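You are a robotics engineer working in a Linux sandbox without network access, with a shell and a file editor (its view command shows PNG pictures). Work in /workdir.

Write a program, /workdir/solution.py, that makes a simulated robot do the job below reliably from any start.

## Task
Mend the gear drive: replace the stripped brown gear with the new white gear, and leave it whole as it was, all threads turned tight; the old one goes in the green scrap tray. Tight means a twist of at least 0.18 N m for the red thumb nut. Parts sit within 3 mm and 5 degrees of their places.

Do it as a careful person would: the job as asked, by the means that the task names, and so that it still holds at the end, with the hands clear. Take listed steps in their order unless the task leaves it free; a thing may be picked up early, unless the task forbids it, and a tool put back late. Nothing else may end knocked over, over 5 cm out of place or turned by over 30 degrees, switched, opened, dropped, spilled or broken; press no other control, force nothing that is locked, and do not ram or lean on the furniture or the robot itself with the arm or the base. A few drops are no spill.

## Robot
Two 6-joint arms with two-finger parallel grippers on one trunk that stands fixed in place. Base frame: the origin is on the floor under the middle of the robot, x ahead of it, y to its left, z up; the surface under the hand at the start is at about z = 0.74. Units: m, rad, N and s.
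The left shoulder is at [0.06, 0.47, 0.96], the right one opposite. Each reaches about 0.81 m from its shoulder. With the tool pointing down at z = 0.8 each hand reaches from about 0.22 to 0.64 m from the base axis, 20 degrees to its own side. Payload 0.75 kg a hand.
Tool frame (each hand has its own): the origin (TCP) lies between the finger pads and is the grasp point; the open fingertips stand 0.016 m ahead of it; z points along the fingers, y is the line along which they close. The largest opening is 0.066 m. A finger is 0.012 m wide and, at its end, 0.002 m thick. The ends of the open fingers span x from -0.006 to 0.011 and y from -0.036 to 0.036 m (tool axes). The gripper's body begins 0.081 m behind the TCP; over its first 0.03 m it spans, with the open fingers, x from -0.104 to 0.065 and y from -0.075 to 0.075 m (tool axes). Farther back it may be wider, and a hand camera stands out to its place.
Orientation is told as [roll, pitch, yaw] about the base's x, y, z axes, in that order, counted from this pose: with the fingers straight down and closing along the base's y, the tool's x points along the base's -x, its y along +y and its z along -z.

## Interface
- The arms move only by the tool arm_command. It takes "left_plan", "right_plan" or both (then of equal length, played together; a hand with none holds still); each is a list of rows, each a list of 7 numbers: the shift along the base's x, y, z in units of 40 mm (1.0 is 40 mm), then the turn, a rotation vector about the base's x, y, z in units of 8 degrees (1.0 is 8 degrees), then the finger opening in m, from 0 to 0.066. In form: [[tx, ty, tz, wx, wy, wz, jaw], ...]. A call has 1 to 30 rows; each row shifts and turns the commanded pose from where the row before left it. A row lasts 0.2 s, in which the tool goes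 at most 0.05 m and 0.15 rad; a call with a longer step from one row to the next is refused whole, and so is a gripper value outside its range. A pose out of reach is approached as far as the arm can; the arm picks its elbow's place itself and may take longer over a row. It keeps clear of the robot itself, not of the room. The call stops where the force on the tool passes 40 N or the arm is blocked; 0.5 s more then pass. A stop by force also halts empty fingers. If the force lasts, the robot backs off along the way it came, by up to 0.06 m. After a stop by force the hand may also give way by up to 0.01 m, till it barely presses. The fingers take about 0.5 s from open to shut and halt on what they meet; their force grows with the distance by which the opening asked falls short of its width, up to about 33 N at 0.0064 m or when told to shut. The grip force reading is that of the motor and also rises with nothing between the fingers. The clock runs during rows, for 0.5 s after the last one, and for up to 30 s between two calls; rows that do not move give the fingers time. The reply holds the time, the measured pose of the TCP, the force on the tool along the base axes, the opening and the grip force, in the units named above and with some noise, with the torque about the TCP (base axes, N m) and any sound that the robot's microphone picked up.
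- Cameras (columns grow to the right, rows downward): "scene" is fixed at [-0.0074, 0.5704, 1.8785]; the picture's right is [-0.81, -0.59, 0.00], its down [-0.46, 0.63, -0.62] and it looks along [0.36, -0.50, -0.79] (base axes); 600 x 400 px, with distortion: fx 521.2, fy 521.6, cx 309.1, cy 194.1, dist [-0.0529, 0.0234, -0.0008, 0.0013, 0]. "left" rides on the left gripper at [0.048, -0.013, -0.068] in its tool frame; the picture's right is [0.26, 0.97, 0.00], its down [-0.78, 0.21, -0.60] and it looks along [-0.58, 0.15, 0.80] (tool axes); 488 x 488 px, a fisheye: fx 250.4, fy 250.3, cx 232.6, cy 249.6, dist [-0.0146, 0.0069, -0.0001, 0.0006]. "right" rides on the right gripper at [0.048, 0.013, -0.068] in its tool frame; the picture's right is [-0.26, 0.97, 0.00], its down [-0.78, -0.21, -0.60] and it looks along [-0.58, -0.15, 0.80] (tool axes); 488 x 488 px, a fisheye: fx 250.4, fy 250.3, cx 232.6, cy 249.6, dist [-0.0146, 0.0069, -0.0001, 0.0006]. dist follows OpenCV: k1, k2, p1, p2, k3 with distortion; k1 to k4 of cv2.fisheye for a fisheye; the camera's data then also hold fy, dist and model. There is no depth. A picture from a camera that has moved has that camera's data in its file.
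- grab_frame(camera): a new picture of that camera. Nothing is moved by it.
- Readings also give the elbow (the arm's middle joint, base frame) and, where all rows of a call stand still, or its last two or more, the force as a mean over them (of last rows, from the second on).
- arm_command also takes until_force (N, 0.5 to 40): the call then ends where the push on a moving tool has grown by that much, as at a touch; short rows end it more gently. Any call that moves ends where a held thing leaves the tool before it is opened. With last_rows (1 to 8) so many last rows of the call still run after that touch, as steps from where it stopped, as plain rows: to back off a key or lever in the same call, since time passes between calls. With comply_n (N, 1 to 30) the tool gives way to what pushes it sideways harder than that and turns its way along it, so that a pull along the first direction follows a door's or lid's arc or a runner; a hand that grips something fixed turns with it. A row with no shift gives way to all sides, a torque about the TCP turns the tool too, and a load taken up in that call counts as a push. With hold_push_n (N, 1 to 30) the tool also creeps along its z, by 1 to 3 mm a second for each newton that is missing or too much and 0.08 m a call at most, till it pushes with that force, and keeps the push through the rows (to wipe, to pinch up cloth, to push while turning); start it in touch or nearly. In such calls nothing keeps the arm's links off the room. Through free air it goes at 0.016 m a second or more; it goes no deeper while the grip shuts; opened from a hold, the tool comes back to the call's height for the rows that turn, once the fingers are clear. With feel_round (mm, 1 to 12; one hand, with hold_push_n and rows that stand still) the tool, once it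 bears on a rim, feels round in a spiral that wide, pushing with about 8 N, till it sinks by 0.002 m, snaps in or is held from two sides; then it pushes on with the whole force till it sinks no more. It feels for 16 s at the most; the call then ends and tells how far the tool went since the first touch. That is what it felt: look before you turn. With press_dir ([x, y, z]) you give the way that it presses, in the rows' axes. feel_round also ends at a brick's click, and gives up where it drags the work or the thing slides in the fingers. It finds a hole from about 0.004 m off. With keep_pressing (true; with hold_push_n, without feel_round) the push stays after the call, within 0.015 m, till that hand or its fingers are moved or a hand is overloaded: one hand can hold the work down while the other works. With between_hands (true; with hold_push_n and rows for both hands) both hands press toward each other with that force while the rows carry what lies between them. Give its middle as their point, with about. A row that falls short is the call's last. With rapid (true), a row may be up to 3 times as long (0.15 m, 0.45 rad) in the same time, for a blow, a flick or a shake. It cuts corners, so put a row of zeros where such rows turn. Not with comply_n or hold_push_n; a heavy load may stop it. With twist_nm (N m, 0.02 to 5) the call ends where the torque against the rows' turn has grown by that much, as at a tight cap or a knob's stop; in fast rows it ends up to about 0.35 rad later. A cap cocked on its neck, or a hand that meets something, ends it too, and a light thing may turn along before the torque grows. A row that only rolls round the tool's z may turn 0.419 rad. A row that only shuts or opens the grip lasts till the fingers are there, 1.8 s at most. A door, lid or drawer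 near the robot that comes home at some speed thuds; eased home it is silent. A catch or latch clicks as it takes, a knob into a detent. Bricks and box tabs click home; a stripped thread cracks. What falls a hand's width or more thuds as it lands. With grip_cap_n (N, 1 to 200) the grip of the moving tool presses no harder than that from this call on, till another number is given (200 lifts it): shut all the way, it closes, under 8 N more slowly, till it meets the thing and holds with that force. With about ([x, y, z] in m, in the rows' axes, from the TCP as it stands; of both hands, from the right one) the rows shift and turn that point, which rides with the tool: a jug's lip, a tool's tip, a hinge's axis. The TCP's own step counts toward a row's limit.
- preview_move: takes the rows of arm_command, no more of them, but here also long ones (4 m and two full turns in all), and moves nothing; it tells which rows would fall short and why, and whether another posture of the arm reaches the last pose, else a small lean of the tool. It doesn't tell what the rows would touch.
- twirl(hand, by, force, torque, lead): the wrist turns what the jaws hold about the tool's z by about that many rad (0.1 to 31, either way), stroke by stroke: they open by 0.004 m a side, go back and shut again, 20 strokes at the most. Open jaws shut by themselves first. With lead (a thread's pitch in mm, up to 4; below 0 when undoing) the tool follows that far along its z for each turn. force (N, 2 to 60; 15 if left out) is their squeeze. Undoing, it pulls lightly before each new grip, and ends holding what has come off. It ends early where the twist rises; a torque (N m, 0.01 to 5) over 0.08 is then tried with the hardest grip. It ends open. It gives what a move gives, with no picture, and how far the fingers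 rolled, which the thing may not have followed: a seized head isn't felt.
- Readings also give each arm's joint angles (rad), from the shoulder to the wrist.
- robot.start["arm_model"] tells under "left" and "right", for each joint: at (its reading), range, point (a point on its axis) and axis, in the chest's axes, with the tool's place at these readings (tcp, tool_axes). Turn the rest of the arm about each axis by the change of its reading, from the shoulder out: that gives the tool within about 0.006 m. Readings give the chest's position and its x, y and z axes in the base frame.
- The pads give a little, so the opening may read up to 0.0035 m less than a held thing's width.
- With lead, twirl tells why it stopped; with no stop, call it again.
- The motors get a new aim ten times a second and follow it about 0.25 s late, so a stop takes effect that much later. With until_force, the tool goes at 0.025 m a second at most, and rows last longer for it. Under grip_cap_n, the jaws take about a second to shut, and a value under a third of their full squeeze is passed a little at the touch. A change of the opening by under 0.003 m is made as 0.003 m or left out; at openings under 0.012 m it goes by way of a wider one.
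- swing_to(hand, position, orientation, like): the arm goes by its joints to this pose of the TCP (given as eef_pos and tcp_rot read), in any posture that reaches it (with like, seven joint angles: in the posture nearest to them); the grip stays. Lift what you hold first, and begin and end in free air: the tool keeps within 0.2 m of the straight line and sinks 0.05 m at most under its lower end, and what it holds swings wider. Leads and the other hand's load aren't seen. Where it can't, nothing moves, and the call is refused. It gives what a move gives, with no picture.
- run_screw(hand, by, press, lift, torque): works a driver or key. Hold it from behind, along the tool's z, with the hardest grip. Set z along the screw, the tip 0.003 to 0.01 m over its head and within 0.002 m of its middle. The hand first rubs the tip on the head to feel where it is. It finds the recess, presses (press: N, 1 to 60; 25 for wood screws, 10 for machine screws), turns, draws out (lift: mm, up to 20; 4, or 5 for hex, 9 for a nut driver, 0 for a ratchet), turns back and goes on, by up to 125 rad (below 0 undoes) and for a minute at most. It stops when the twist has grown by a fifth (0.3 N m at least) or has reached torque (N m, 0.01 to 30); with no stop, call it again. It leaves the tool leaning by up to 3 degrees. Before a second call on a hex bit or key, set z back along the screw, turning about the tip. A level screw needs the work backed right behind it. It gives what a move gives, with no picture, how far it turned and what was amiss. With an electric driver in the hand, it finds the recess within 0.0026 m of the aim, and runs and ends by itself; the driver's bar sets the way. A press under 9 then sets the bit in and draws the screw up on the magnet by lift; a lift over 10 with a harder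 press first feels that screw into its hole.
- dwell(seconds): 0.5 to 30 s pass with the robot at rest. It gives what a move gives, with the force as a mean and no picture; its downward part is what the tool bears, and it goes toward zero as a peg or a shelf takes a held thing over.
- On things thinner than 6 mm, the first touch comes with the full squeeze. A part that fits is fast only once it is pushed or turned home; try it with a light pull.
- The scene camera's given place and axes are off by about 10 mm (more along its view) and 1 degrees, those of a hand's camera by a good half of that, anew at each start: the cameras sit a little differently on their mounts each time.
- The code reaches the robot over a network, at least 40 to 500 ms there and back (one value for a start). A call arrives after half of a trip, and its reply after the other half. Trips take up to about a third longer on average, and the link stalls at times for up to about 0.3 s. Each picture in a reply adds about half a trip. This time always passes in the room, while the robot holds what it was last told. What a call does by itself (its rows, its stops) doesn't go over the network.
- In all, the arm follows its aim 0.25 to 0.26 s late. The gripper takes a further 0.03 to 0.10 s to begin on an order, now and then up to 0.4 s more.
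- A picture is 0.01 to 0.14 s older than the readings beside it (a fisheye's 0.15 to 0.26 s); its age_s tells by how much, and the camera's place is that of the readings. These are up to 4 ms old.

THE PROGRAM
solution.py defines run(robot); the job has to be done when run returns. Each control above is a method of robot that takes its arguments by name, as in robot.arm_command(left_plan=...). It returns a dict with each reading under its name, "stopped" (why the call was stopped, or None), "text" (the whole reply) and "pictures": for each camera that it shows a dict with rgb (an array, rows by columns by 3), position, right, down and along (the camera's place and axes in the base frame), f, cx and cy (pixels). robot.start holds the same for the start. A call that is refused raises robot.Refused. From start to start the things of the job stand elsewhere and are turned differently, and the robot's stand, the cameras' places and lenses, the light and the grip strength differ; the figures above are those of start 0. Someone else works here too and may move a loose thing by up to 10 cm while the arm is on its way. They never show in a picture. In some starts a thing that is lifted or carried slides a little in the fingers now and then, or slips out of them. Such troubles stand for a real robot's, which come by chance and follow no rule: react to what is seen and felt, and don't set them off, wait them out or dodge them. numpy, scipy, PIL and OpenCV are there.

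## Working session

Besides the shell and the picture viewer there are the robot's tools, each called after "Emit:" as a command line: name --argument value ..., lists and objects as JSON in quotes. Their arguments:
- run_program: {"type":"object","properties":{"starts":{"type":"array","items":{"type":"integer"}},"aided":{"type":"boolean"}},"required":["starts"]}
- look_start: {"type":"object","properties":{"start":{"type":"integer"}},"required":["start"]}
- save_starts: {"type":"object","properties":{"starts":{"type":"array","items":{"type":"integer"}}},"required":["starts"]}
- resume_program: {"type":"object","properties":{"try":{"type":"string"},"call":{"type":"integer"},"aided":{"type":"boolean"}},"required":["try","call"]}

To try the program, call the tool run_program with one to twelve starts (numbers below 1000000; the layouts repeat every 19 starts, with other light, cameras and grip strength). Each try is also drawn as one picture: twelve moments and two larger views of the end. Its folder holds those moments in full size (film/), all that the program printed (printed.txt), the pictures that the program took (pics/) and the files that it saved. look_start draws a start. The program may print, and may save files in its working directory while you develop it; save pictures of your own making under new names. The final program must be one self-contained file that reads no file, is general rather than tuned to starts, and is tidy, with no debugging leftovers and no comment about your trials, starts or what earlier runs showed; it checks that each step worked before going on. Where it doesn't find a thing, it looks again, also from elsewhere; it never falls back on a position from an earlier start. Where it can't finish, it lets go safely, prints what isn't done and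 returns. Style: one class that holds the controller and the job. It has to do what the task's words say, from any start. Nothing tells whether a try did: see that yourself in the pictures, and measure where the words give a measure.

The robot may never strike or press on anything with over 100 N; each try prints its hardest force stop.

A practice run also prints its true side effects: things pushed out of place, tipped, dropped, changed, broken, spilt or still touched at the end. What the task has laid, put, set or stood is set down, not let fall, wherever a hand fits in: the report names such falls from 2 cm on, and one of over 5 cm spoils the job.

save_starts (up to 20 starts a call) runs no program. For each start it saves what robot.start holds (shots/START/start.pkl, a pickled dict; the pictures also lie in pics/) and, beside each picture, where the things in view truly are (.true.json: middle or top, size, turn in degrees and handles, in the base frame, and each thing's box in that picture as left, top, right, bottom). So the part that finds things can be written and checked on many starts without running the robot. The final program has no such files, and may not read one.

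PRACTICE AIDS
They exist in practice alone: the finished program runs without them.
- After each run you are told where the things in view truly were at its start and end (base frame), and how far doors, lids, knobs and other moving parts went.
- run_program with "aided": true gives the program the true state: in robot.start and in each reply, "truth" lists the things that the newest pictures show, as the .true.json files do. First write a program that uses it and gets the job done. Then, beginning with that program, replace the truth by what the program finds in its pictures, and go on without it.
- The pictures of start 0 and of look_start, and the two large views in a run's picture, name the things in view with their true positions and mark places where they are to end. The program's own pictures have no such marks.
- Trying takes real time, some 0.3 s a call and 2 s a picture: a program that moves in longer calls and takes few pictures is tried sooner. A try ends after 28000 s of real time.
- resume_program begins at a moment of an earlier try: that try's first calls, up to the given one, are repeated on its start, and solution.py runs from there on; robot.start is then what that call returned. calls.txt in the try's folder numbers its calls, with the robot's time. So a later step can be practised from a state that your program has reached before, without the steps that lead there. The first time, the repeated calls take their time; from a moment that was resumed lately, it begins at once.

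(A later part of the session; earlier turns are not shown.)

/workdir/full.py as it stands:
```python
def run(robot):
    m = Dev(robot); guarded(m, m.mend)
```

```bash
cd /workdir && wc -l core.py dev.py full.py && sed -n 1,420p core.py
```

```text
 1620 core.py
  113 dev.py
    2 full.py
 1735 total
"""Mends the gear drive: swaps the stripped brown gear for the new white one.

The hand cameras are matched to edge models of the drive and its parts. That places the parts and also
calibrates the arms. Each part is then taken where it belongs by one look, pick, put and check loop.
"""
from collections import namedtuple
from itertools import chain, product

import cv2
import numpy as np
from scipy import ndimage, signal
from scipy.spatial import ConvexHull
from scipy.spatial.transform import Rotation

# ---------------------------------------------------------------- poses


def length(vector):
    return float(np.linalg.norm(vector))


def turn(vector):
    return cv2.Rodrigues(np.asarray(vector, float))[0]


def turn_vector(matrix):
    return Rotation.from_matrix(matrix).as_rotvec()


def frame(position=(0, 0, 0), rotation=np.eye(3)):
    pose = np.eye(4)
    pose[:3, :3], pose[:3, 3] = rotation, position
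    return pose


def upright(x, y, z, yaw=0.0):
    return frame((x, y, z), turn((0, 0, yaw)))


def inverse(pose):
    return frame(-pose[:3, :3].T @ pose[:3, 3], pose[:3, :3].T)


def apply(pose, points):
    return np.asarray(points) @ pose[:3, :3].T + pose[:3, 3]


def raised(pose, height):
    return frame(pose[:3, 3] + [0, 0, height], pose[:3, :3])


def tilt_of(pose):
    return np.arccos(np.clip(pose[2, 2], -1, 1))


def nudge(twist):
    return frame(twist[:3], turn(twist[3:]))


def twist_of(pose):
    return np.r_[pose[:3, 3], turn_vector(pose[:3, :3])]


def difference(goal, pose):
    """Shift and turn, in the outer frame's axes, that take pose to goal."""
    return np.r_[goal[:3, 3] - pose[:3, 3], turn_vector(goal[:3, :3] @ pose[:3, :3].T)]


def moved(pose, step):
    return frame(pose[:3, 3] + step[:3], turn(step[3:]) @ pose[:3, :3])


def pointing(yaw, lean=0.0):
    """The tool's axes when it faces along yaw and its fingers lean forward by that much."""
    return turn((0, 0, yaw)) @ turn((0, -lean, 0)) @ np.diag([-1.0, 1.0, -1.0])


def doubt_of(pose, spread, pivot=None):
    """The covariance of a pose's own twist, from its spread in the outer frame's axes about a pivot."""
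    carry = np.eye(6)
    if pivot is not None:
        carry[:3, 3:] = np.cross(np.eye(3), pose[:3, 3] - pivot).T
    root = np.kron(np.eye(2), pose[:3, :3].T) @ carry * spread
    return root @ root.T


# ---------------------------------------------------------------- shapes
Solid = namedtuple("Solid", "corners planes cloud")
Pinch = namedtuple("Pinch", "point axis width depth")


def solid(corners, spacing=0.0025):
    """A convex body: its corners, its bounding planes and points spread over its skin."""
    corners = np.array(corners, float)
    hull, skin = ConvexHull(corners), []
    for a, b, c in corners[hull.simplices]:
        count = int(max(length(b - a), length(c - a), length(c - b)) / spacing) + 2
        shares = np.mgrid[0:1:count * 1j, 0:1:count * 1j].reshape(2, -1).T
        skin.append(a + shares[shares.sum(1) < 1.0001] @ [b - a, c - a])
    skin = np.vstack(skin)
    sparse = np.unique(np.rint(skin / spacing), axis=0, return_index=True)[1]
    return Solid(corners, np.unique(hull.equations.round(6), axis=0), np.vstack([corners, skin[sparse]]))


def box(x0, x1, y0, y1, z0, z1, spacing=0.0025):
    return solid(list(product((x0, x1), (y0, y1), (z0, z1))), spacing)


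def drum(radius, z0, z1, x=0.0, y=0.0):
    return solid(np.vstack([circle(radius, z, 24, x, y)[:, :3] for z in (z0, z1)]))


def line(start, end, count):
    """Edge samples: rows of a point, the edge's direction there and half the height of its teeth."""
    start, along = np.array(start, float), np.subtract(end, start)
    share = (np.arange(count)[:, None] + 0.5) / count
    return np.c_[start + share * along, np.tile(along / length(along), (count, 1)), np.zeros(count)]


def rectangle(x0, x1, y0, y1, z, across, along):
    corners = [(x0, y0, z), (x1, y0, z), (x1, y1, z), (x0, y1, z)]
    return np.vstack([line(corners[i], corners[(i + 1) % 4], along if i % 2 else across) for i in range(4)])


def circle(radius, z, count, x=0.0, y=0.0, teeth=0.0):
    angle = np.arange(count) * 2 * np.pi / count
    cos, sin, zero = np.cos(angle), np.sin(angle), np.zeros(count)
    return np.c_[x + radius * cos, y + radius * sin, z + zero, -sin, cos, zero, teeth + zero]


def rims(drums):
    """The edges of a stack of drums with a bore through it."""
    return np.vstack([circle(radius, z, int(12 + 1200 * radius), teeth=teeth) for radius, *ends, teeth in drums
                      for z in ends] + [circle(BORE, z, 16) for z in (0, drums[-1][2])])


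def behind(body, eye, points, margin):
    """Which points the solid, grown by margin, hides from the eye."""
    normals, offsets = body.planes[:, :3], body.planes[:, 3] - margin
    at_point, at_eye = points @ normals.T + offsets, normals @ eye + offsets
    crossing = at_point / (at_point - at_eye + 1e-12)
    enters = np.where(at_point > 0, np.where(at_eye > 0, 2, crossing), 0).max(1)
    leaves = np.where((at_eye > 0) & (at_point <= 0), crossing, 1).min(1)
    return enters < leaves


def inside(part, points, margin):
    """Whether any of the points, given in the part's frame, lies within margin of it."""
    return any(((points @ body.planes[:, :3].T + body.planes[:, 3]).max(1) < margin).any() for body in SOLIDS[part])


def sample(image, pixels):
    pixels = pixels.astype(np.float32)
    return cv2.remap(image, pixels[..., 0], pixels[..., 1], cv2.INTER_LINEAR, borderMode=cv2.BORDER_REPLICATE)


def fill_hull(image, pixels):
    cv2.fillConvexPoly(image, cv2.convexHull(np.rint(np.clip(pixels, -2000, 2000) * 8).astype(np.int32)), 1, shift=3)


# ---------------------------------------------------------------- the robot
HANDS = ("left", "right")
JOINTS = [0, 1, 3, 4, 5, 6]
OPEN = 0.066
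JAW_ROOM = 0.016
PAD_X = 0.0035
REACH = 0.594
ROLL_LIMIT = 2.9
WRIST_DRAG = 0.14
LEANS = (0, 0.1, -0.1, 0.2, -0.2, 0.35, -0.35, 0.5, -0.5, 0.62, -0.62, 0.75, -0.75)
# A stance to look from: the distance, the roll, and the leans ahead and aside.
SURVEY_STANCES = ((0.13, 0.9, 0, 0), (0.11, 0.5, 0.35, 0.25), (0.11, -0.5, 0.35, -0.25), (0.1, -1.2, 0, 0),
                  (0.1, 0, 0, 0), (0.12, 1.4, 0.2, 0), (0.14, -0.6, 0.2, 0), (0.1, 0.4, 0, -0.2))
JOINT_STRIDE = 0.13
JOINT_PLAY = np.array([0.0045, 0.0135, 0.008, 0.003, 0.002, 0.004])
JOINT_SAG = np.array([0.0, -0.022, -0.009, 0.0, 0.0, 0.0])
JOINT_DOUBT = np.array([0.025, 0.012, 0.015, 0.06, 0.035, 0.06])
MOUNT_DOUBT = np.array([0.005, 0.004, 0.006, 0.007, 0.007, 0.007])
VIEW_NOISE = np.diag(np.array([0.0003] * 3 + [0.002] * 3) ** 2)
FINGER_EDGES = np.vstack([line((-0.0013, -0.0001, 0.015), (0.0095, 0.0, 0.0152), 7)[1:-1],
                          line((-0.0247, 0.0063, -0.05), (-0.0013, -0.0001, 0.015), 24)[:-1],
                          line((0.0086, 0.0024, 0.0141), (0.0155, 0.0169, -0.02), 18)])
FINGER = solid([(0.0097, 0, 0.0152), (-0.0013, 0, 0.015), (0.0097, 0.002, 0.0152), (-0.0247, 0.0063, -0.05),
                (0.0155, 0.018, -0.02), (0.02, 0.03, -0.04), (0.029, 0.006, -0.045), (0.029, 0.04, -0.045),
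                (-0.03, 0.04, -0.07), (-0.03, 0.01, -0.08), (0.02, 0.04, -0.08)], 0.004)
GRIPPER_BODY = box(-0.11, 0.075, -0.08, 0.08, -0.13, -0.076, 0.008)
CAMERA_BODY = box(-0.025, 0.025, -0.025, 0.025, -0.03, 0.004, 0.006)

# ---------------------------------------------------------------- the things
TABLE_Z = 0.74
BASE_HEIGHT = 0.03
SHAFT_Y = 0.0187
BORE = 0.0033
TEETH = 0.0014
CLUSTER_TEETH = 40
PITCH = 0.001
THREAD_TURNS = 6
THREAD = THREAD_TURNS * PITCH
MOST_MOVES = 24
TIGHT = 0.18
TRAY_FLOOR = 0.004
WORK_MIDDLE = np.array([0.42, 0.0])
WORK_RADIUS = 0.4
CELL = 0.0025
MAP_CORNER, MAP_SHAPE = np.array([0.1, -0.6]), (320, 480)
CLUTTER_HEIGHT = 0.06
CRUISE_HEIGHT = 0.04
NAMES = {"nut": "red thumb nut", "bridge": "blue bridge", "black": "black gear", "brown": "brown gear",
         "white": "white gear", "tray": "green scrap tray"}
SEATS = {"nut": (0, -SHAFT_Y, 0.0437), "bridge": (0, 0, 0), "black": (0, -SHAFT_Y, 0),
         "brown": (0, SHAFT_Y, 0), "white": (0, SHAFT_Y, 0)}
CLUSTER = [(0.008, 0, 0.002, 0), (0.025, 0.002, 0.0092, TEETH), (0.01, 0.0092, 0.0336, TEETH)]
DRUMS = {"nut": [(0.009, 0, 0.004, 0), (0.0126, 0.004, 0.0163, 0)], "brown": CLUSTER, "white": CLUSTER,
         "black": [(0.01, 0, 0.012, 0), (0.0275, 0.012, 0.022, TEETH), (0.01, 0.022, 0.035, 0)]}
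SOLIDS = {
    "base": [box(-0.035, 0.0483, -0.0648, 0.0648, -0.03, 0), box(-0.0195, 0.0192, -0.0845, 0.0845, -0.03, -0.0267),
             box(0.0483, 0.103, 0.006, 0.031, -0.028, -0.003), drum(0.0075, 0, 0.01, 0.0325, SHAFT_Y),
             drum(0.003, 0, 0.045, y=SHAFT_Y), drum(0.003, 0, 0.055, y=-SHAFT_Y)],
    "bridge": [box(-0.0149, 0.0149, -0.064, 0.064, 0.0367, 0.0437)]
    + [box(-0.0149, 0.0149, s * 0.0525, s * 0.064, 0, 0.0437) for s in (1, -1)],
    "tray": [box(-0.0455, 0.0455, -0.0505, 0.0505, 0, TRAY_FLOOR)]
    + [box(s * 0.0445, s * 0.0475, -0.049, 0.049, 0, 0.024) for s in (1, -1)]
    + [box(-0.044, 0.044, s * 0.0495, s * 0.0525, 0, 0.024) for s in (1, -1)],
    **{part: [drum(*size[:3]) for size in drums] for part, drums in DRUMS.items()},
}
CLOUDS = {name: np.vstack([body.cloud for body in bodies]) for name, bodies in SOLIDS.items()}
MIDDLES = {name: (cloud.min(0) + cloud.max(0)) / 2 for name, cloud in CLOUDS.items()}
RADII = {name: np.linalg.norm(cloud - MIDDLES[name], axis=1).max() for name, cloud in CLOUDS.items()}
EDGES = {
    "base": np.vstack([rectangle(-0.035, 0.0483, -0.0648, 0.0648, 0, 18, 28)] + [
        line(a, b, n) for s in (1, -1) for a, b, n in (
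            ((-0.0195, s * 0.065, -0.0267), (-0.0195, s * 0.0845, -0.0267), 4),
            ((0.0192, s * 0.065, -0.0267), (0.0192, s * 0.0845, -0.0267), 4),
            ((-0.0195, s * 0.0845, -0.0267), (0.0192, s * 0.0845, -0.0267), 7))]),
    "bridge": np.vstack([rectangle(-0.0149, 0.0149, -0.064, 0.064, 0.0437, 7, 28)]
                        + [circle(0.0035, z, 10, y=y) for y in (SHAFT_Y, -SHAFT_Y) for z in (0.0367, 0.0437)]
                        + [line((x, -0.0525, 0.0367), (x, 0.0525, 0.0367), 20) for x in (-0.0149, 0.0149)]
                        + [line((x, s * y, 0), (x, s * y, z), 6) for x in (-0.0149, 0.0149) for s in (1, -1)
                           for y, z in ((0.064, 0.0437), (0.0525, 0.0367))]
                        + [rectangle(-0.0149, 0.0149, s * 0.0525, s * 0.064, 0, 5, 2) for s in (1, -1)]),
    "tray": np.vstack([line((s * 0.0475, -0.044, z), (s * 0.0475, 0.044, z), 16) for s in (1, -1) for z in (0, 0.024)]
                      + [line((-0.039, s * 0.0525, z), (0.039, s * 0.0525, z), 16) for s in (1, -1)
                         for z in (0, 0.024)]),
    **{part: rims(drums) for part, drums in DRUMS.items()},
}
# Where the pads take a part: a point of it, the line of closing (None: any across its axis), the width
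# there and how far ahead of the TCP the point lies. Only a part's first pinch is exact enough to fit it.
CLUSTER_PINCHES = [Pinch((0, 0, 0.02), None, 0.0185, 0.01), Pinch((0, 0, 0.028), None, 0.0185, 0.01),
                   Pinch((0, 0, 0.0056), None, 0.0485, 0.011)]
PINCHES = {"nut": [Pinch((0, 0, 0.0095), None, 0.0245, 0.01)], "brown": CLUSTER_PINCHES, "white": CLUSTER_PINCHES,
           "black": [Pinch((0, 0, 0.031), None, 0.0195, 0.01), Pinch((0, 0, 0.004), None, 0.0195, 0.01),
                     Pinch((0, 0, 0.017), None, 0.0535, 0.01)],
           "bridge": [Pinch((0, 0, 0.04), 0, 0.0295, 0.004)]
           + [Pinch((0, y, 0.02), 1, 0.0115, 0.006) for y in (0.0583, -0.0583)]}
# How far a pose may be off: metres along, and radians about, the axes of the base or (in hand) of the tool.
RESTING = np.array([0.003, 0.003, 0.0002, 0.003, 0.003, 0.05])
ON_SHAFT = np.array([0.0002, 0.0002, 0.003, 0.003, 0.003, 0.005])
ANYHOW = np.array([0.0015] * 3 + [0.06] * 3)
IN_HAND = np.array([0.0003, 0.0003, 0.003, 0.005, 0.06, 0.005])

STEPS = (("nut", "table"), ("bridge", "table"), ("black", "table"), ("brown", "tray"),
         ("white", "seat"), ("black", "seat"), ("bridge", "seat"), ("nut", "seat"), ("brown", "tray"))
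PLACES = {"tray": "in the scrap tray", "seat": "fitted in its place"}


def opening_for(pinch):
    return min(OPEN, pinch.width + JAW_ROOM)


class Mishap(Exception):
    """Something went wrong that a new attempt may put right."""


class Unfinished(Exception):
    """A step of the job could not be done."""


class GearMender:
    def __init__(self, robot):
        self.robot = robot
        self.reply = robot.start
        self.arm = {hand: self.arm_model(hand) for hand in HANDS}
        self.jaw = {hand: OPEN for hand in HANDS}
        self.lag = {hand: np.zeros(6) for hand in HANDS}
        self.told_mount = {hand: inverse(self.read_pose(hand)) @ self.told_camera(robot.start["pictures"][hand])
                           for hand in HANDS}
        # Unknowns: for each hand six joint offsets and six mount errors, then the drive's x, y, z and yaw.
        self.prior = np.r_[np.zeros(26), TABLE_Z + BASE_HEIGHT, 0.0]
        self.prior_weight = np.diag(np.r_[JOINT_DOUBT, MOUNT_DOUBT, JOINT_DOUBT, MOUNT_DOUBT,
                                          0.04, 0.04, 0.002, 0.2] ** -2.0)
        self.state = self.prior.copy()
        self.covariance = np.linalg.inv(self.prior_weight)
        self.sightings = []
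        self.calibrated = set()
        self.resting = set()
        self.hand = None
        self.held = self.grip = self.pinch = None
        self.seated = {"nut", "bridge", "black", "brown"}
        self.nut_rise = 0.0
        self.nut_twist = 0.0
        self.loose = {}
        self.last_seen = {}
        self.bare = np.zeros(MAP_SHAPE, bool)
        self.covered = np.zeros(MAP_SHAPE, bool)

    # ------------------------------------------------------------ kinematics
    def arm_model(self, hand):
        model, chest = self.reply["arm_model"][hand], np.array(self.reply["chest position"])
        axes, points = np.array(model["axis"])[JOINTS], np.array(model["point"])[JOINTS] + chest
        tool = frame(model["tcp"] + chest, Rotation.from_matrix(np.array(model["tool_axes"]).T).as_matrix())
        return {"at": np.array(model["at"])[JOINTS], "points": points, "range": np.array(model["range"])[JOINTS],
                "axes": axes / np.linalg.norm(axes, axis=1)[:, None], "tool": tool,
                "shoulder": points[1], "wrist": apply(inverse(tool), points[4])}

    def forward(self, hand, joints):
        """The tool's pose at these joint angles, and its Jacobian."""
        arm, pose, axes, points = self.arm[hand], np.eye(4), [], []
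        for axis, point, angle in zip(arm["axes"], arm["points"], joints - arm["at"]):
            axes.append(pose[:3, :3] @ axis)
            points.append(apply(pose, point))
            rotation = turn(axis * angle)
            pose = pose @ frame(point - rotation @ point, rotation)
        pose = pose @ arm["tool"]
        return pose, np.vstack([np.cross(axes, pose[:3, 3] - points).T, np.transpose(axes)])

    def solve(self, hand, goal, joints):
        """Joint angles near the given ones for this pose, and how far they miss it."""
        for _ in range(20):
            pose, jacobian = self.forward(hand, joints)
            error = difference(goal, pose)
            if np.abs(error).max() < 1e-6:
                break
            step = np.linalg.solve(jacobian.T @ jacobian + 1e-6 * np.eye(6), jacobian.T @ error)
            joints = joints + step * min(1, 0.5 / np.abs(step).max())
        return joints, np.abs(error).max()

    def stretch(self, hand, pose):
        """How far the wrist is from the shoulder when the tool has this pose."""
        return length(apply(pose, self.arm[hand]["wrist"]) - self.arm[hand]["shoulder"])

    def bearing(self, hand, point):
        away = np.subtract(point[:2], self.arm[hand]["shoulder"][:2])
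        return np.arctan2(away[1], away[0])

    def nearest_hand(self, point):
        return min(HANDS, key=lambda hand: length(point[:2] - self.arm[hand]["shoulder"][:2]))

    def posture(self, hand, pose):
        """The joint angles for this pose, elbow up and wrist bent; None where the arm can't take it."""
        if self.stretch(hand, pose) > REACH:
            return None
        arm = self.arm[hand]
        swing = self.bearing(hand, apply(pose, arm["wrist"])) - self.bearing(hand, arm["points"][4])
        joints = np.array([arm["at"][0] + swing * arm["axes"][0, 2], 0.6, 1.3, 0, 1.2, 0])
        seed, jacobian = self.forward(hand, joints)
        relative = seed[:3, :3].T @ pose[:3, :3]
        joints[5] = np.arctan2(relative[1, 0] - relative[0, 1], relative[0, 0] + relative[1, 1]) * (
            jacobian[3:, 5] @ seed[:3, 2])
        joints, miss = self.solve(hand, pose, joints)
        joints[5] = (joints[5] + np.pi) % (2 * np.pi) - np.pi
        low, high = arm["range"].T
        fine = miss < 1e-4 and joints[4] > 0.4 and abs(joints[3]) < 1.5
        return joints if fine and (joints > low + 0.1).all() and (joints < high - 0.1).all() else None

    def strain(self, hand, pose):
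        """A measure of how awkward this pose is for the arm."""
        joints = self.posture(hand, pose)
        if joints is None:
            return np.inf
        return max(0, self.stretch(hand, pose) - 0.565) * 30 + 0.06 * abs(joints[5]) + 0.1 * abs(joints[3])

    def within_reach(self, hand, pose):
        """The pose, leaned away from the shoulder as far as its reach needs."""
        bearing = self.bearing(hand, pose[:3, 3])
        lean = 0.02 * np.array([0, 0, 0, np.sin(bearing), -np.cos(bearing), 0])
        for _ in range(50):
            if self.stretch(hand, pose) < REACH - 0.002:
                break
            pose = moved(pose, lean)
        return pose

    def read_pose(self, hand):
        rotation = Rotation.from_euler("xyz", self.reply[hand + "_tcp_rot"]).as_matrix()
        return frame(self.reply[hand + "_eef_pos"], rotation @ pointing(0))

    def read_joints(self, hand):
        return self.solve(hand, self.read_pose(hand), np.array(self.reply[hand + "_joint angles"])[JOINTS])[0]

    def offsets(self, hand):
        return self.state[12 * HANDS.index(hand):][:6]

    def mount(self, hand):
        return moved(self.told_mount[hand], self.state[12 * HANDS.index(hand) + 6:][:6])

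    def tool(self, view=None):
        """Where the working hand's tool truly is, or where a view's tool was."""
        hand, joints = (view["hand"], view["joints"]) if view else (self.hand, self.read_joints(self.hand))
        return self.forward(hand, joints + self.offsets(hand))[0]

    # ------------------------------------------------------------ where things are
    def drive(self):
        return upright(*self.state[24:])

    def table(self):
        return self.state[26] - BASE_HEIGHT

    def seat(self, part):
        return raised(self.drive() @ frame(SEATS[part]), self.nut_rise if part == "nut" else 0)

    def things(self):
        """The pose of each thing that is known and not in hand."""
        return {"base": self.drive(), **{part: self.seat(part) for part in sorted(self.seated)}, **self.loose}

    def forget(self, part):
        if part in self.things():
            self.last_seen[part] = self.things()[part]
        self.seated.discard(part)
        self.loose.pop(part, None)

    @staticmethod
```

```bash
cd /workdir && sed -n 420,860p core.py
```

```text
    @staticmethod
    def cells(points):
        index = np.clip(np.rint((points[..., :2] - MAP_CORNER) / CELL).astype(int), 0, np.subtract(MAP_SHAPE, 1))
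        return index[..., 0], index[..., 1]

    def heights(self, without=None, clutter=CLUTTER_HEIGHT):
        """A map of how high the table, the things (lost ones where they were last) and all other clutter stand."""
        heights = self.table() + clutter * ndimage.binary_opening(self.covered & ~self.bare, np.ones((4, 4)))
        for name, pose in {**self.last_seen, **self.things()}.items():
            if name not in (without, self.held):
                cloud = apply(pose, CLOUDS[name])
                np.maximum.at(heights, self.cells(cloud), cloud[:, 2])
        return ndimage.grey_dilation(heights, size=(3, 3))

    def floor(self, point):
        """The height of what a part stands on at this place: the drive's plate, the tray's floor or the table."""
        for name in {"base", "tray"} & set(self.things()):
            pose, corners = self.things()[name], SOLIDS[name][0].corners
            local = apply(inverse(pose), point)
            if ((corners.min(0) < local) & (local < corners.max(0)))[:2].all():
                return pose[2, 3] + corners[:, 2].max()
        return self.table()

    def gripper_cloud(self, hand, opening):
        finger = FINGER.cloud + [0, opening / 2, 0]
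        return np.vstack([finger, finger * [1, -1, 1], GRIPPER_BODY.cloud, apply(self.mount(hand), CAMERA_BODY.cloud)])

    def moving_cloud(self):
        """Points of the gripper and of what it holds, in the tool's frame."""
        if not self.held:
            return self.gripper_cloud(self.hand, self.jaw[self.hand])
        return np.vstack([self.gripper_cloud(self.hand, self.pinch.width), apply(self.grip, CLOUDS[self.held])])

    def clearance(self, heights, pose, cloud):
        points = apply(pose, cloud)
        return (points[:, 2] - heights[self.cells(points)]).min()

    def clear_of(self, pose, margin):
        """The pose, raised till the hand and its load are that far over everything."""
        return raised(pose, max(0, margin - self.clearance(self.heights(), pose, self.moving_cloud())))

    # ------------------------------------------------------------ motion
    def call(self, control, **arguments):
        try:
            self.reply = getattr(self.robot, control)(**arguments)
        except self.robot.Refused as refusal:
            raise Mishap(f"a call was refused ({refusal})") from None
        if self.held and self.reply[self.hand + "_grip_width"] < 0.6 * self.pinch.width:
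            part, self.held = self.held, None
            self.last_seen[part] = upright(*self.tool()[:2, 3], self.table())
            raise Mishap(f"the {NAMES[part]} left the fingers")
        return self.reply["stopped"]

    def play(self, steps, rest=0, **options):
        plan = [[*(step[:3] / 0.04).tolist(), *(np.degrees(step[3:]) / 8).tolist(), float(self.jaw[self.hand])]
                for step in list(steps) + [np.zeros(6)] * rest]
        return self.call("arm_command", **{self.hand + "_plan": plan}, **options)

    def follow(self, path, rest=2, **options):
        """Takes the tool through these poses, with each joint's aim led by its sag and its friction play."""
        hand = self.hand
        joints, offsets, lag = self.read_joints(hand), self.offsets(hand), self.lag[hand]
        start, aim, rows = joints, self.forward(hand, joints + JOINT_SAG + lag)[0], []
        for pose in path:
            following, miss = self.solve(hand, pose, joints + offsets)
            if miss > 1e-3:
                raise Mishap(f"the way is out of the {hand} arm's reach")
            change = following - offsets - joints
            lag = lag + np.clip(np.abs(change) / 0.0012, 0, 1) ** 2 * (np.sign(change) * JOINT_PLAY - lag)
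            count = int(1 + np.abs(change[:3]).max() / JOINT_STRIDE)
            for _ in range(count):
                joints, before = joints + change / count, aim
                aim = self.forward(hand, joints + JOINT_SAG + lag)[0]
                rows.append(difference(aim, before))
        self.lag[hand] = np.zeros(6)
        for first in range(0, len(rows), 28):
            stopped = self.play(rows[first:first + 28], rest if first + 28 >= len(rows) else 0, **options)
            if stopped:
                return stopped
        reached = self.read_joints(hand)
        self.lag[hand] = np.where((reached - start) * lag > 0.002 * JOINT_PLAY, lag,
                                  np.clip(joints + lag - reached, -JOINT_PLAY, JOINT_PLAY))
        return None

    @staticmethod
    def straight(start, goal, stride):
        way = difference(goal, start)
        count = int(1 + max(length(way[:3]) / stride, length(way[3:]) / 0.08))
        return [moved(start, way * (index + 1) / count) for index in range(count)]

    def move(self, goal, stride=0.02, **options):
        return self.follow(self.straight(self.tool(), goal, stride), **options)

    def settle(self, goal, near, tries=3):
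        """Corrects till the tool is that near the goal; twice as much is allowed in height."""
        for _ in range(tries):
            tool = self.tool()
            error = difference(goal, tool)
            error[2] *= abs(error[2]) > 2 * near
            if max(length(error[:3]), length(error[3:]) * 0.05) < near:
                return
            if self.move(moved(tool, 0.8 * error)):
                raise Mishap("the hand met something")
        if length(difference(goal, self.tool())[:3]) > 0.005:
            raise Mishap("the hand is held off its place")

    def descend(self, goal, heights, **options):
        """Comes down on a pose in stages. The joints keep their direction, so each stage mends the last one's error."""
        for height in heights:
            if self.tool()[2, 3] > goal[2, 3] + height + 0.001:
                if self.move(self.within_reach(self.hand, raised(goal, height)), stride=0.008, **options):
                    return False
        return True

    def travel(self, goal, margin=0.012):
        """Goes to a pose in free air, no higher on the way than it takes to clear everything."""
        hand, start = self.hand, self.tool()
        goal = self.within_reach(hand, goal)
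        first, last = self.read_joints(hand) + self.offsets(hand), self.posture(hand, goal)
        if last is None:
            raise Mishap(f"a place is out of the {hand} arm's reach")
        count = int(1 + max(length(goal[:3, 3] - start[:3, 3]) / 0.03, np.abs(last - first).max() / 0.22))
        way = []
        for share in np.linspace(0, 1, 3 * count + 1):
            pose = self.forward(hand, first + share * (last - first))[0]
            way.append(frame(start[:3, 3] + share * (goal[:3, 3] - start[:3, 3]), pose[:3, :3]))
        heights, cloud = np.maximum(self.heights(), self.table() + CRUISE_HEIGHT), self.moving_cloud()
        lacks = [margin - self.clearance(heights, pose, cloud) for pose in way]
        level = max([pose[2, 3] + lack for pose, lack in zip(way, lacks) if lack > 0], default=0)
        way = [self.within_reach(hand, raised(pose, max(0, level - pose[2, 3]))) for pose in way[::3]]
        path = way[1:]
        if level > start[2, 3]:
            path = self.straight(start, way[0], 0.02) + way
        if level > goal[2, 3]:
            path = path + way[-1:] + self.straight(way[-1], goal, 0.02)
        if self.follow(path, rapid=True):
            raise Mishap("the hand met something")

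    def set_jaw(self, opening):
        if opening != self.jaw[self.hand]:
            self.jaw[self.hand] = opening
            self.play([], 1)
        return self.reply[self.hand + "_grip_width"]

    def withdraw(self, hand):
        """Takes a hand to its own side, clear of the work and of the other hand."""
        if hand not in self.resting:
            self.hand, shoulder = hand, self.arm[hand]["shoulder"]
            self.travel(frame(shoulder * [1, 0.85, 1] + [0.25, 0, 0.02], pointing(0)), margin=0.03)
            self.resting.add(hand)

    def use(self, hand):
        self.withdraw(HANDS[1 - HANDS.index(hand)])
        self.resting.discard(hand)
        self.hand = hand

    # ------------------------------------------------------------ pictures
    @staticmethod
    def told_camera(picture):
        axes = np.c_[picture["right"], picture["down"], picture["along"]]
        return frame(picture["position"], Rotation.from_matrix(axes).as_matrix())

    def view_of(self, hand, picture):
        return dict(picture, hand=hand, joints=self.read_joints(hand), jaw=self.reply[hand + "_grip_width"],
                    image=cv2.GaussianBlur(picture["rgb"].astype(np.float32), (0, 0), 0.6))

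    def look(self):
        view = self.snap()
        if self.hand in self.calibrated:
            self.map_table(view)
        return view

    def snap(self):
        return self.view_of(self.hand, self.robot.grab_frame(camera=self.hand)["pictures"][self.hand])

    def look_at(self, hand, target, distance, roll=0.0, ahead=0.0, aside=0.0):
        """Points a hand at the target from that far, leaning ahead and aside as seen from its shoulder."""
        self.use(hand)
        self.set_jaw(OPEN)
        bearing = self.bearing(hand, target)
        for extra in sorted(np.arange(-0.5, 0.91, 0.1), key=abs):
            rotation = turn((0, 0, bearing)) @ turn((aside, -ahead - extra, 0)) @ pointing(roll)
            pose = self.clear_of(frame(target - distance * rotation[:, 2], rotation), 0.025)
            if self.strain(hand, pose) < 1:
                self.travel(pose)
                return self.look()
        raise Mishap(f"a place is out of the {hand} hand's sight")

    def camera(self, view):
        return self.tool(view) @ self.mount(view["hand"])

    @staticmethod
    def project(view, points):
        """Pixels of points given in a hand camera's frame."""
        radius = np.hypot(points[..., 0], points[..., 1]) + 1e-12
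        angle = np.arctan2(radius, points[..., 2])
        scale = angle * np.polyval([*view["dist"][::-1], 1], angle ** 2) / radius
        return points[..., :2] * scale[..., None] * [view["f"], view["fy"]] + [view["cx"], view["cy"]]

    def rays(self, view, pixels):
        """Directions, in the base frame, in which these pixels look."""
        flat = (np.asarray(pixels) - [view["cx"], view["cy"]]) / [view["f"], view["fy"]]
        bent = np.linalg.norm(flat, axis=-1, keepdims=True) + 1e-12
        angle = bent / np.polyval([*view["dist"][::-1], 1], bent ** 2)
        return np.concatenate([flat / bent * np.sin(angle), np.cos(angle)], -1) @ self.camera(view)[:3, :3].T

    def on_level(self, view, pixels, height):
        """Where the rays of these pixels come down to that height."""
        eye, rays = self.camera(view)[:3, 3], self.rays(view, pixels)
        return eye + rays * (height - eye[2]) / np.minimum(rays[..., 2:], -0.05)

    def in_camera(self, view):
        """The pose of each known thing in a view's camera frame."""
        to_camera = inverse(self.camera(view))
        poses = {name: to_camera @ pose for name, pose in self.things().items()}
        if self.held:
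            poses[self.held] = inverse(self.mount(view["hand"])) @ self.grip
        return poses

    def finger_frames(self, view):
        to_camera = inverse(self.mount(view["hand"]))
        return [to_camera @ frame((0, side * view["jaw"] / 2, 0), np.diag([1, side, 1])) for side in (1, -1)]

    def visible(self, view, points, things):
        """Which points (camera frame) lie in the picture and behind neither a finger nor a thing."""
        pixels = self.project(view, points)
        height, width = view["image"].shape[:2]
        seen = (pixels > 6).all(1) & (pixels < [width - 7, height - 7]).all(1)
        seen &= np.arctan2(np.hypot(*points[:, :2].T), points[:, 2]) < 1.05
        bodies = [(FINGER, pose, 0.001) for pose in self.finger_frames(view)]
        bodies += [(body, pose, -0.0004) for name, pose in things.items() for body in SOLIDS[name]]
        for body, pose, margin in bodies:
            to_body = inverse(pose)
            seen &= ~behind(body, to_body[:3, 3], apply(to_body, points), margin)
        return seen

    def shadow(self, view, bodies, grow):
        """The pixels that these pairs of a solid and its pose (camera frame) take up."""
        mask = np.zeros(view["image"].shape[:2], np.uint8)
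        for body, pose in bodies:
            points = apply(pose, body.cloud)
            points = points[points[:, 2] > 0.35 * np.hypot(points[:, 0], points[:, 1])]
            if len(points) > 2:
                fill_hull(mask, self.project(view, points))
        return cv2.dilate(mask, np.ones((2 * grow + 1,) * 2, np.uint8)) > 0

    def blind(self, view):
        """The pixels that show the gripper, or nothing."""
        if "blind" not in view:
            rows, columns = np.indices(view["image"].shape[:2])
            across, down = (columns - view["cx"]) / view["f"], (rows - view["cy"]) / view["fy"]
            view["blind"] = (self.shadow(view, [(FINGER, pose) for pose in self.finger_frames(view)], 4)
                             | (np.hypot(across, down) > 1.0) | (down > 0.35))
        return view["blind"]

    def taken(self, view, names):
        """The pixels that these known things take up."""
        poses = self.in_camera(view)
        return self.shadow(view, [(body, poses[name]) for name in names if name in poses for body in SOLIDS[name]], 3)

    def colours(self, view):
        """For the table and each part, which pixels have its colour, judged against the table's own."""
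        if "colours" in view:
            return view["colours"]
        smooth = cv2.GaussianBlur(view["image"], (0, 0), 0.8).transpose(2, 0, 1)
        (red, green, blue), clipped = np.log(smooth + 4), smooth > 250
        # Clipped channels are guessed from the others, so that wood in glare does not pass for white.
        glare = clipped[1] & ~clipped[2] & (cv2.blur(smooth[1], (61, 61)) > 235)
        green = np.where(glare, np.maximum(green, blue + 0.2), green)
        red = np.where(clipped[0], np.maximum(red, green + 0.65 * (green - blue)), red)
        tones, seen = np.stack([red - blue, green - (red + blue) / 2, green], -1), ~self.blind(view)
        warm = seen & (abs(tones[..., 0] - 0.37) < 0.2) & (abs(tones[..., 1] - 0.04) < 0.07) & (green > 4)
        usual = np.median(tones[warm], 0) if warm.sum() > 500 else np.array([0.37, 0.04, 5.1])
        wood = (warm & (abs(tones - usual) < [0.1, 0.05, 0.8]).all(2)).astype(np.float32)
        shrunk = cv2.resize(np.dstack([(tones - usual) * wood[..., None], wood]).astype(np.float32), (61, 61),
                            interpolation=cv2.INTER_AREA)
        local = cv2.resize(cv2.GaussianBlur(shrunk, (0, 0), 4), wood.shape[::-1])
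        warmth, tint, light = (tones - usual - local[..., :3] / (local[..., 3:] + 0.02)).transpose(2, 0, 1)
        grey = (warmth < -0.12) & (warmth > -0.5) & (abs(tint) < 0.12)
        masks = {"table": (warmth > -0.12) & (warmth < 0.22) & (abs(tint) < 0.07) & (light > -1.0),
                 "nut": (warmth > 0.3) & (tint < -0.2), "bridge": (warmth < -0.55) & (abs(tint) < 0.2),
                 "tray": (tint > 0.18) & (warmth < -0.05), "brown": (warmth > 0.25) & (abs(tint) < 0.2),
                 "black": (light < -0.45) & (warmth > -0.55) & (warmth < 0.1) & (abs(tint) < 0.15),
                 "white": grey & (light > -0.45)}
        view["colours"], view["warmth"] = {name: mask & seen for name, mask in masks.items()}, warmth
        return view["colours"]

    def part_mask(self, view, part):
        """The pixels that may show a part. The white gear is told from the steel base by its warmer tone."""
        mask, kernel = self.colours(view)[part], np.ones((3, 3))
        if part == "black":
            mask = mask & ~self.taken(view, ["bridge"])
        if part == "white":
            steel = mask & self.taken(view, ["base"])
            if steel.any():
                mask = mask & ~(steel & (view["warmth"] < np.percentile(view["warmth"][steel], 25) + 0.09))
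        mask = cv2.morphologyEx(mask.astype(np.uint8), cv2.MORPH_OPEN, kernel, iterations=1 + (part == "white"))
        mask = cv2.morphologyEx(mask, cv2.MORPH_CLOSE, kernel, iterations=2)
        if part == "white":
            for contour in cv2.findContours(mask, cv2.RETR_EXTERNAL, cv2.CHAIN_APPROX_SIMPLE)[0]:
                if len(contour) > 2 and cv2.contourArea(contour) < 0.05 * mask.size:
                    fill_hull(mask, contour[:, 0])
        return mask

    def map_table(self, view):
        """Notes which cells of the table the view shows bare, and which covered."""
        index = np.moveaxis(np.indices(MAP_SHAPE), 0, -1)
        points = apply(inverse(self.camera(view)), np.dstack([MAP_CORNER + CELL * index, np.full(MAP_SHAPE, self.table())]))
        pixels = self.project(view, points)
        hidden = self.blind(view) | self.taken(view, SOLIDS)
        hidden[[0, -1]] = hidden[:, [0, -1]] = True
        seen = (sample(hidden.astype(np.uint8), pixels) == 0) & (np.linalg.norm(points, axis=2) < 0.42)
        wood = sample(cv2.erode(self.colours(view)["table"].astype(np.uint8), np.ones((2, 2))), pixels) > 0
        self.bare |= seen & wood
        self.covered = np.where(seen, ~wood, self.covered)

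    # ------------------------------------------------------------ fitting edges
    def linearise(self, view, pose, edges):
        """Pixels, normals and roughness of edge samples, and how a twist of the pose moves them along the normals."""
        points = apply(pose, edges[:, :3])
        pixels = self.project(view, points)
        slope = np.stack([self.project(view, points + 1e-5 * axis) - pixels for axis in pose[:3, :3].T], -1) / 1e-5
        tangent = np.einsum("nij,nj->ni", slope, edges[:, 3:6])
        scale = np.linalg.norm(tangent, axis=1) + 1e-9
        normal = tangent[:, ::-1] * [-1, 1] / scale[:, None]
        push = np.einsum("ni,nij->nj", normal, slope)
        return pixels, normal, scale * edges[:, 6], np.c_[push, np.cross(edges[:, :3], push)]

    @staticmethod
    def edge_peaks(image, pixels, normal, rough, reach):
        """Offsets along the normals, and the strength of the edge that peaks at each (0 for none)."""
        offsets = np.arange(-reach - 0.5, reach + 0.51, 0.5)
        grid = pixels[:, None] + offsets[None, :, None] * normal[:, None]
        across = (normal * np.maximum(0.5, 0.7 * rough)[:, None])[:, None]
        along = (normal[:, ::-1] * [1, -1] * np.maximum(1.2, 1.1 * rough)[:, None])[:, None]
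        step = sum(sample(image, grid + side * along + across) - sample(image, grid + side * along - across)
                   for side in (-1, -0.5, 0, 0.5, 1)) / 5
        slope = np.linalg.norm(step, axis=2)
        before, here, after = slope[:, :-2], slope[:, 1:-1], slope[:, 2:]
        peak = (here >= before) & (here > after)
        shift = 0.25 * (before - after) / np.minimum(before - 2 * here + after, -1e-6)
        return offsets[1:-1] + peak * shift, peak * here ** 2 / (here ** 2 + (8 + rough[:, None]) ** 2)

    def likely_twists(self, view, pose, doubt, edges, count):
        """The few of many random twists of a pose that bring most edge samples near edges of the picture."""
        pixels, normal, rough, slope = self.linearise(view, pose, edges)
        spread = np.sqrt(np.einsum("ni,ij,nj->n", slope, doubt, slope).mean())
        reach = min(40, int(3 * spread) + 3)
        offsets, strength = self.edge_peaks(view["image"], pixels, normal, rough, reach)
        grid = np.arange(-reach, reach + 0.1, 0.5)
        nearness = np.exp(-0.5 * ((grid[:, None] - offsets[:, None]) / max(1.0, spread / 4)) ** 2)
        field = (strength[:, None] * nearness).max(2)
        random = np.random.default_rng(0).multivariate_normal(np.zeros(6), 1.5 * doubt, 3000)
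        cells = np.clip(np.rint(2 * (random @ slope.T + reach)).astype(int), 0, len(grid) - 1)
        merit = field[np.arange(len(edges)), cells].sum(1)
        return [np.zeros(6), *random[np.argsort(-merit)[:count - 1]]], spread / 2

    def fit(self, view, pose, doubt, edges, twists, spread):
        """Fits edge samples to the picture, near a pose (camera frame) with this covariance, from each twist.

        Gives the best twist, the share of samples that lie on an edge, and the fit's normal equations."""
        image, weight = view["image"], np.linalg.inv(doubt)
        best = None
        for twist in twists:
            for width in np.geomspace(np.clip(spread, 1.2, 8), 0.8, 7):
                pixels, normal, rough, slope = self.linearise(view, pose @ nudge(twist), edges)
                widths = np.hypot(width, 0.35 * rough)
                offsets, strength = self.edge_peaks(image, pixels, normal, rough, int(2.5 * widths.max()) + 1)
                match = strength * np.exp(-0.5 * (offsets / widths[:, None]) ** 2)
                pick = np.arange(len(edges)), match.argmax(1)
                trust = strength[pick] / (1 + (offsets[pick] / widths) ** 2) ** 2 / np.maximum(widths, 1.0) ** 2
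                matrix, vector = slope.T @ (trust[:, None] * slope), slope.T @ (trust * offsets[pick])
                step = np.linalg.solve(matrix + weight, vector - weight @ twist)
                twist, vector = twist + step, vector - matrix @ step
            merit = match[pick].sum() - 0.25 * twist @ weight @ twist
            if best is None or merit > best[0]:
                best = merit, twist, match[pick].mean(), matrix, vector
        return best[1:]

    @staticmethod
    def outline(part, pose):
        """A part's edge samples, with the flanks of its drums as a camera at the pose's origin sees them."""
        eye, edges = inverse(pose)[:2, 3], [EDGES[part]]
        for radius, low, high, teeth in DRUMS.get(part, ()):
            radius += 0.7 * teeth
            if length(eye) > 1.5 * radius:
                for angle in np.arctan2(eye[1], eye[0]) + np.array([1, -1]) * np.arccos(radius / length(eye)):
                    x, y = radius * np.cos(angle), radius * np.sin(angle)
                    edges.append(line((x, y, low), (x, y, high), int(1 + (high - low) / 0.003)))
        return np.vstack(edges)

    def fit_shown(self, view, pose, doubt, edges_at, starts):
        """Fits the edge samples that show at a pose, then those that show where that leads.

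        Gives the pose, the share and the normal equations, or None where too little shows."""
        twist = np.zeros(6)
        for first in (True, False):
            edges = edges_at(pose @ nudge(twist))
            if len(edges) < 15:
                return None
            begin = self.likely_twists(view, pose, doubt, edges, starts) if first else ([twist], 1.5)
            twist, *quality = self.fit(view, pose, doubt, edges, *begin)
        self.note(self.what, view, pose @ nudge(twist), edges, quality[0], pose)
        return pose @ nudge(twist), *quality

    def fit_part(self, view, part, pose, doubt, starts=6):
        """Fits a part from a pose in the camera's frame. Gives its pose there, the share and the information."""
        things, self.what = self.in_camera(view), part

        def edges_at(place):
            edges = self.outline(part, place)
            return edges[self.visible(view, apply(place, edges[:, :3]), {**things, part: place})]

        found, share, matrix, _ = self.fit_shown(view, pose, doubt, edges_at, starts) or (pose, 0, np.zeros((6, 6)), 0)
        return found, share, np.linalg.solve(np.eye(6) + matrix @ VIEW_NOISE, matrix)

    def note(self, *a):
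        pass

    # ------------------------------------------------------------ calibration
    def calibrate_mount(self, view):
        """Finds the camera's place on its gripper from the outlines of the open fingers."""
        finger = FINGER_EDGES + [0, view["jaw"] / 2, 0, 0, 0, 0, 0]
        edges = np.vstack([finger, finger * [1, -1, 1, -1, 1, -1, 1]])
        to_camera = inverse(self.told_mount[view["hand"]])
        shade = np.log(cv2.GaussianBlur(view["image"].mean(2), (0, 0), 1.5) + 10)
        normal, shift = self.linearise(view, to_camera, edges)[1], np.zeros(3)
        for step, count in ((0.002, 8), (0.0005, 4)):
            shifts = shift + step * np.stack(np.meshgrid(*[np.arange(-count, count + 1)] * 3), -1).reshape(-1, 3)
            pixels = self.project(view, apply(to_camera, edges[None, :, :3] + shifts[:, None]))
            contrast = sample(shade, pixels - 3 * normal) - sample(shade, pixels + 3 * normal)
            shift = shifts[np.clip(contrast, -0.8, 0.8).mean(1).argmax()]
        doubt = np.diag(np.array([0.002] * 3 + [0.008] * 3) ** 2)
        self.what = "fingers"
        pose, share, matrix, vector = self.fit_shown(view, to_camera @ frame(shift), doubt, lambda _: edges, 1)
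        if share > 0.6:
            self.add_sighting(view, "fingers", pose, matrix, vector)
        return share > 0.6

    def predict(self, hand, joints, what):
        """The pose of the drive or the fingers in the camera, and its slope by the unknowns."""
```

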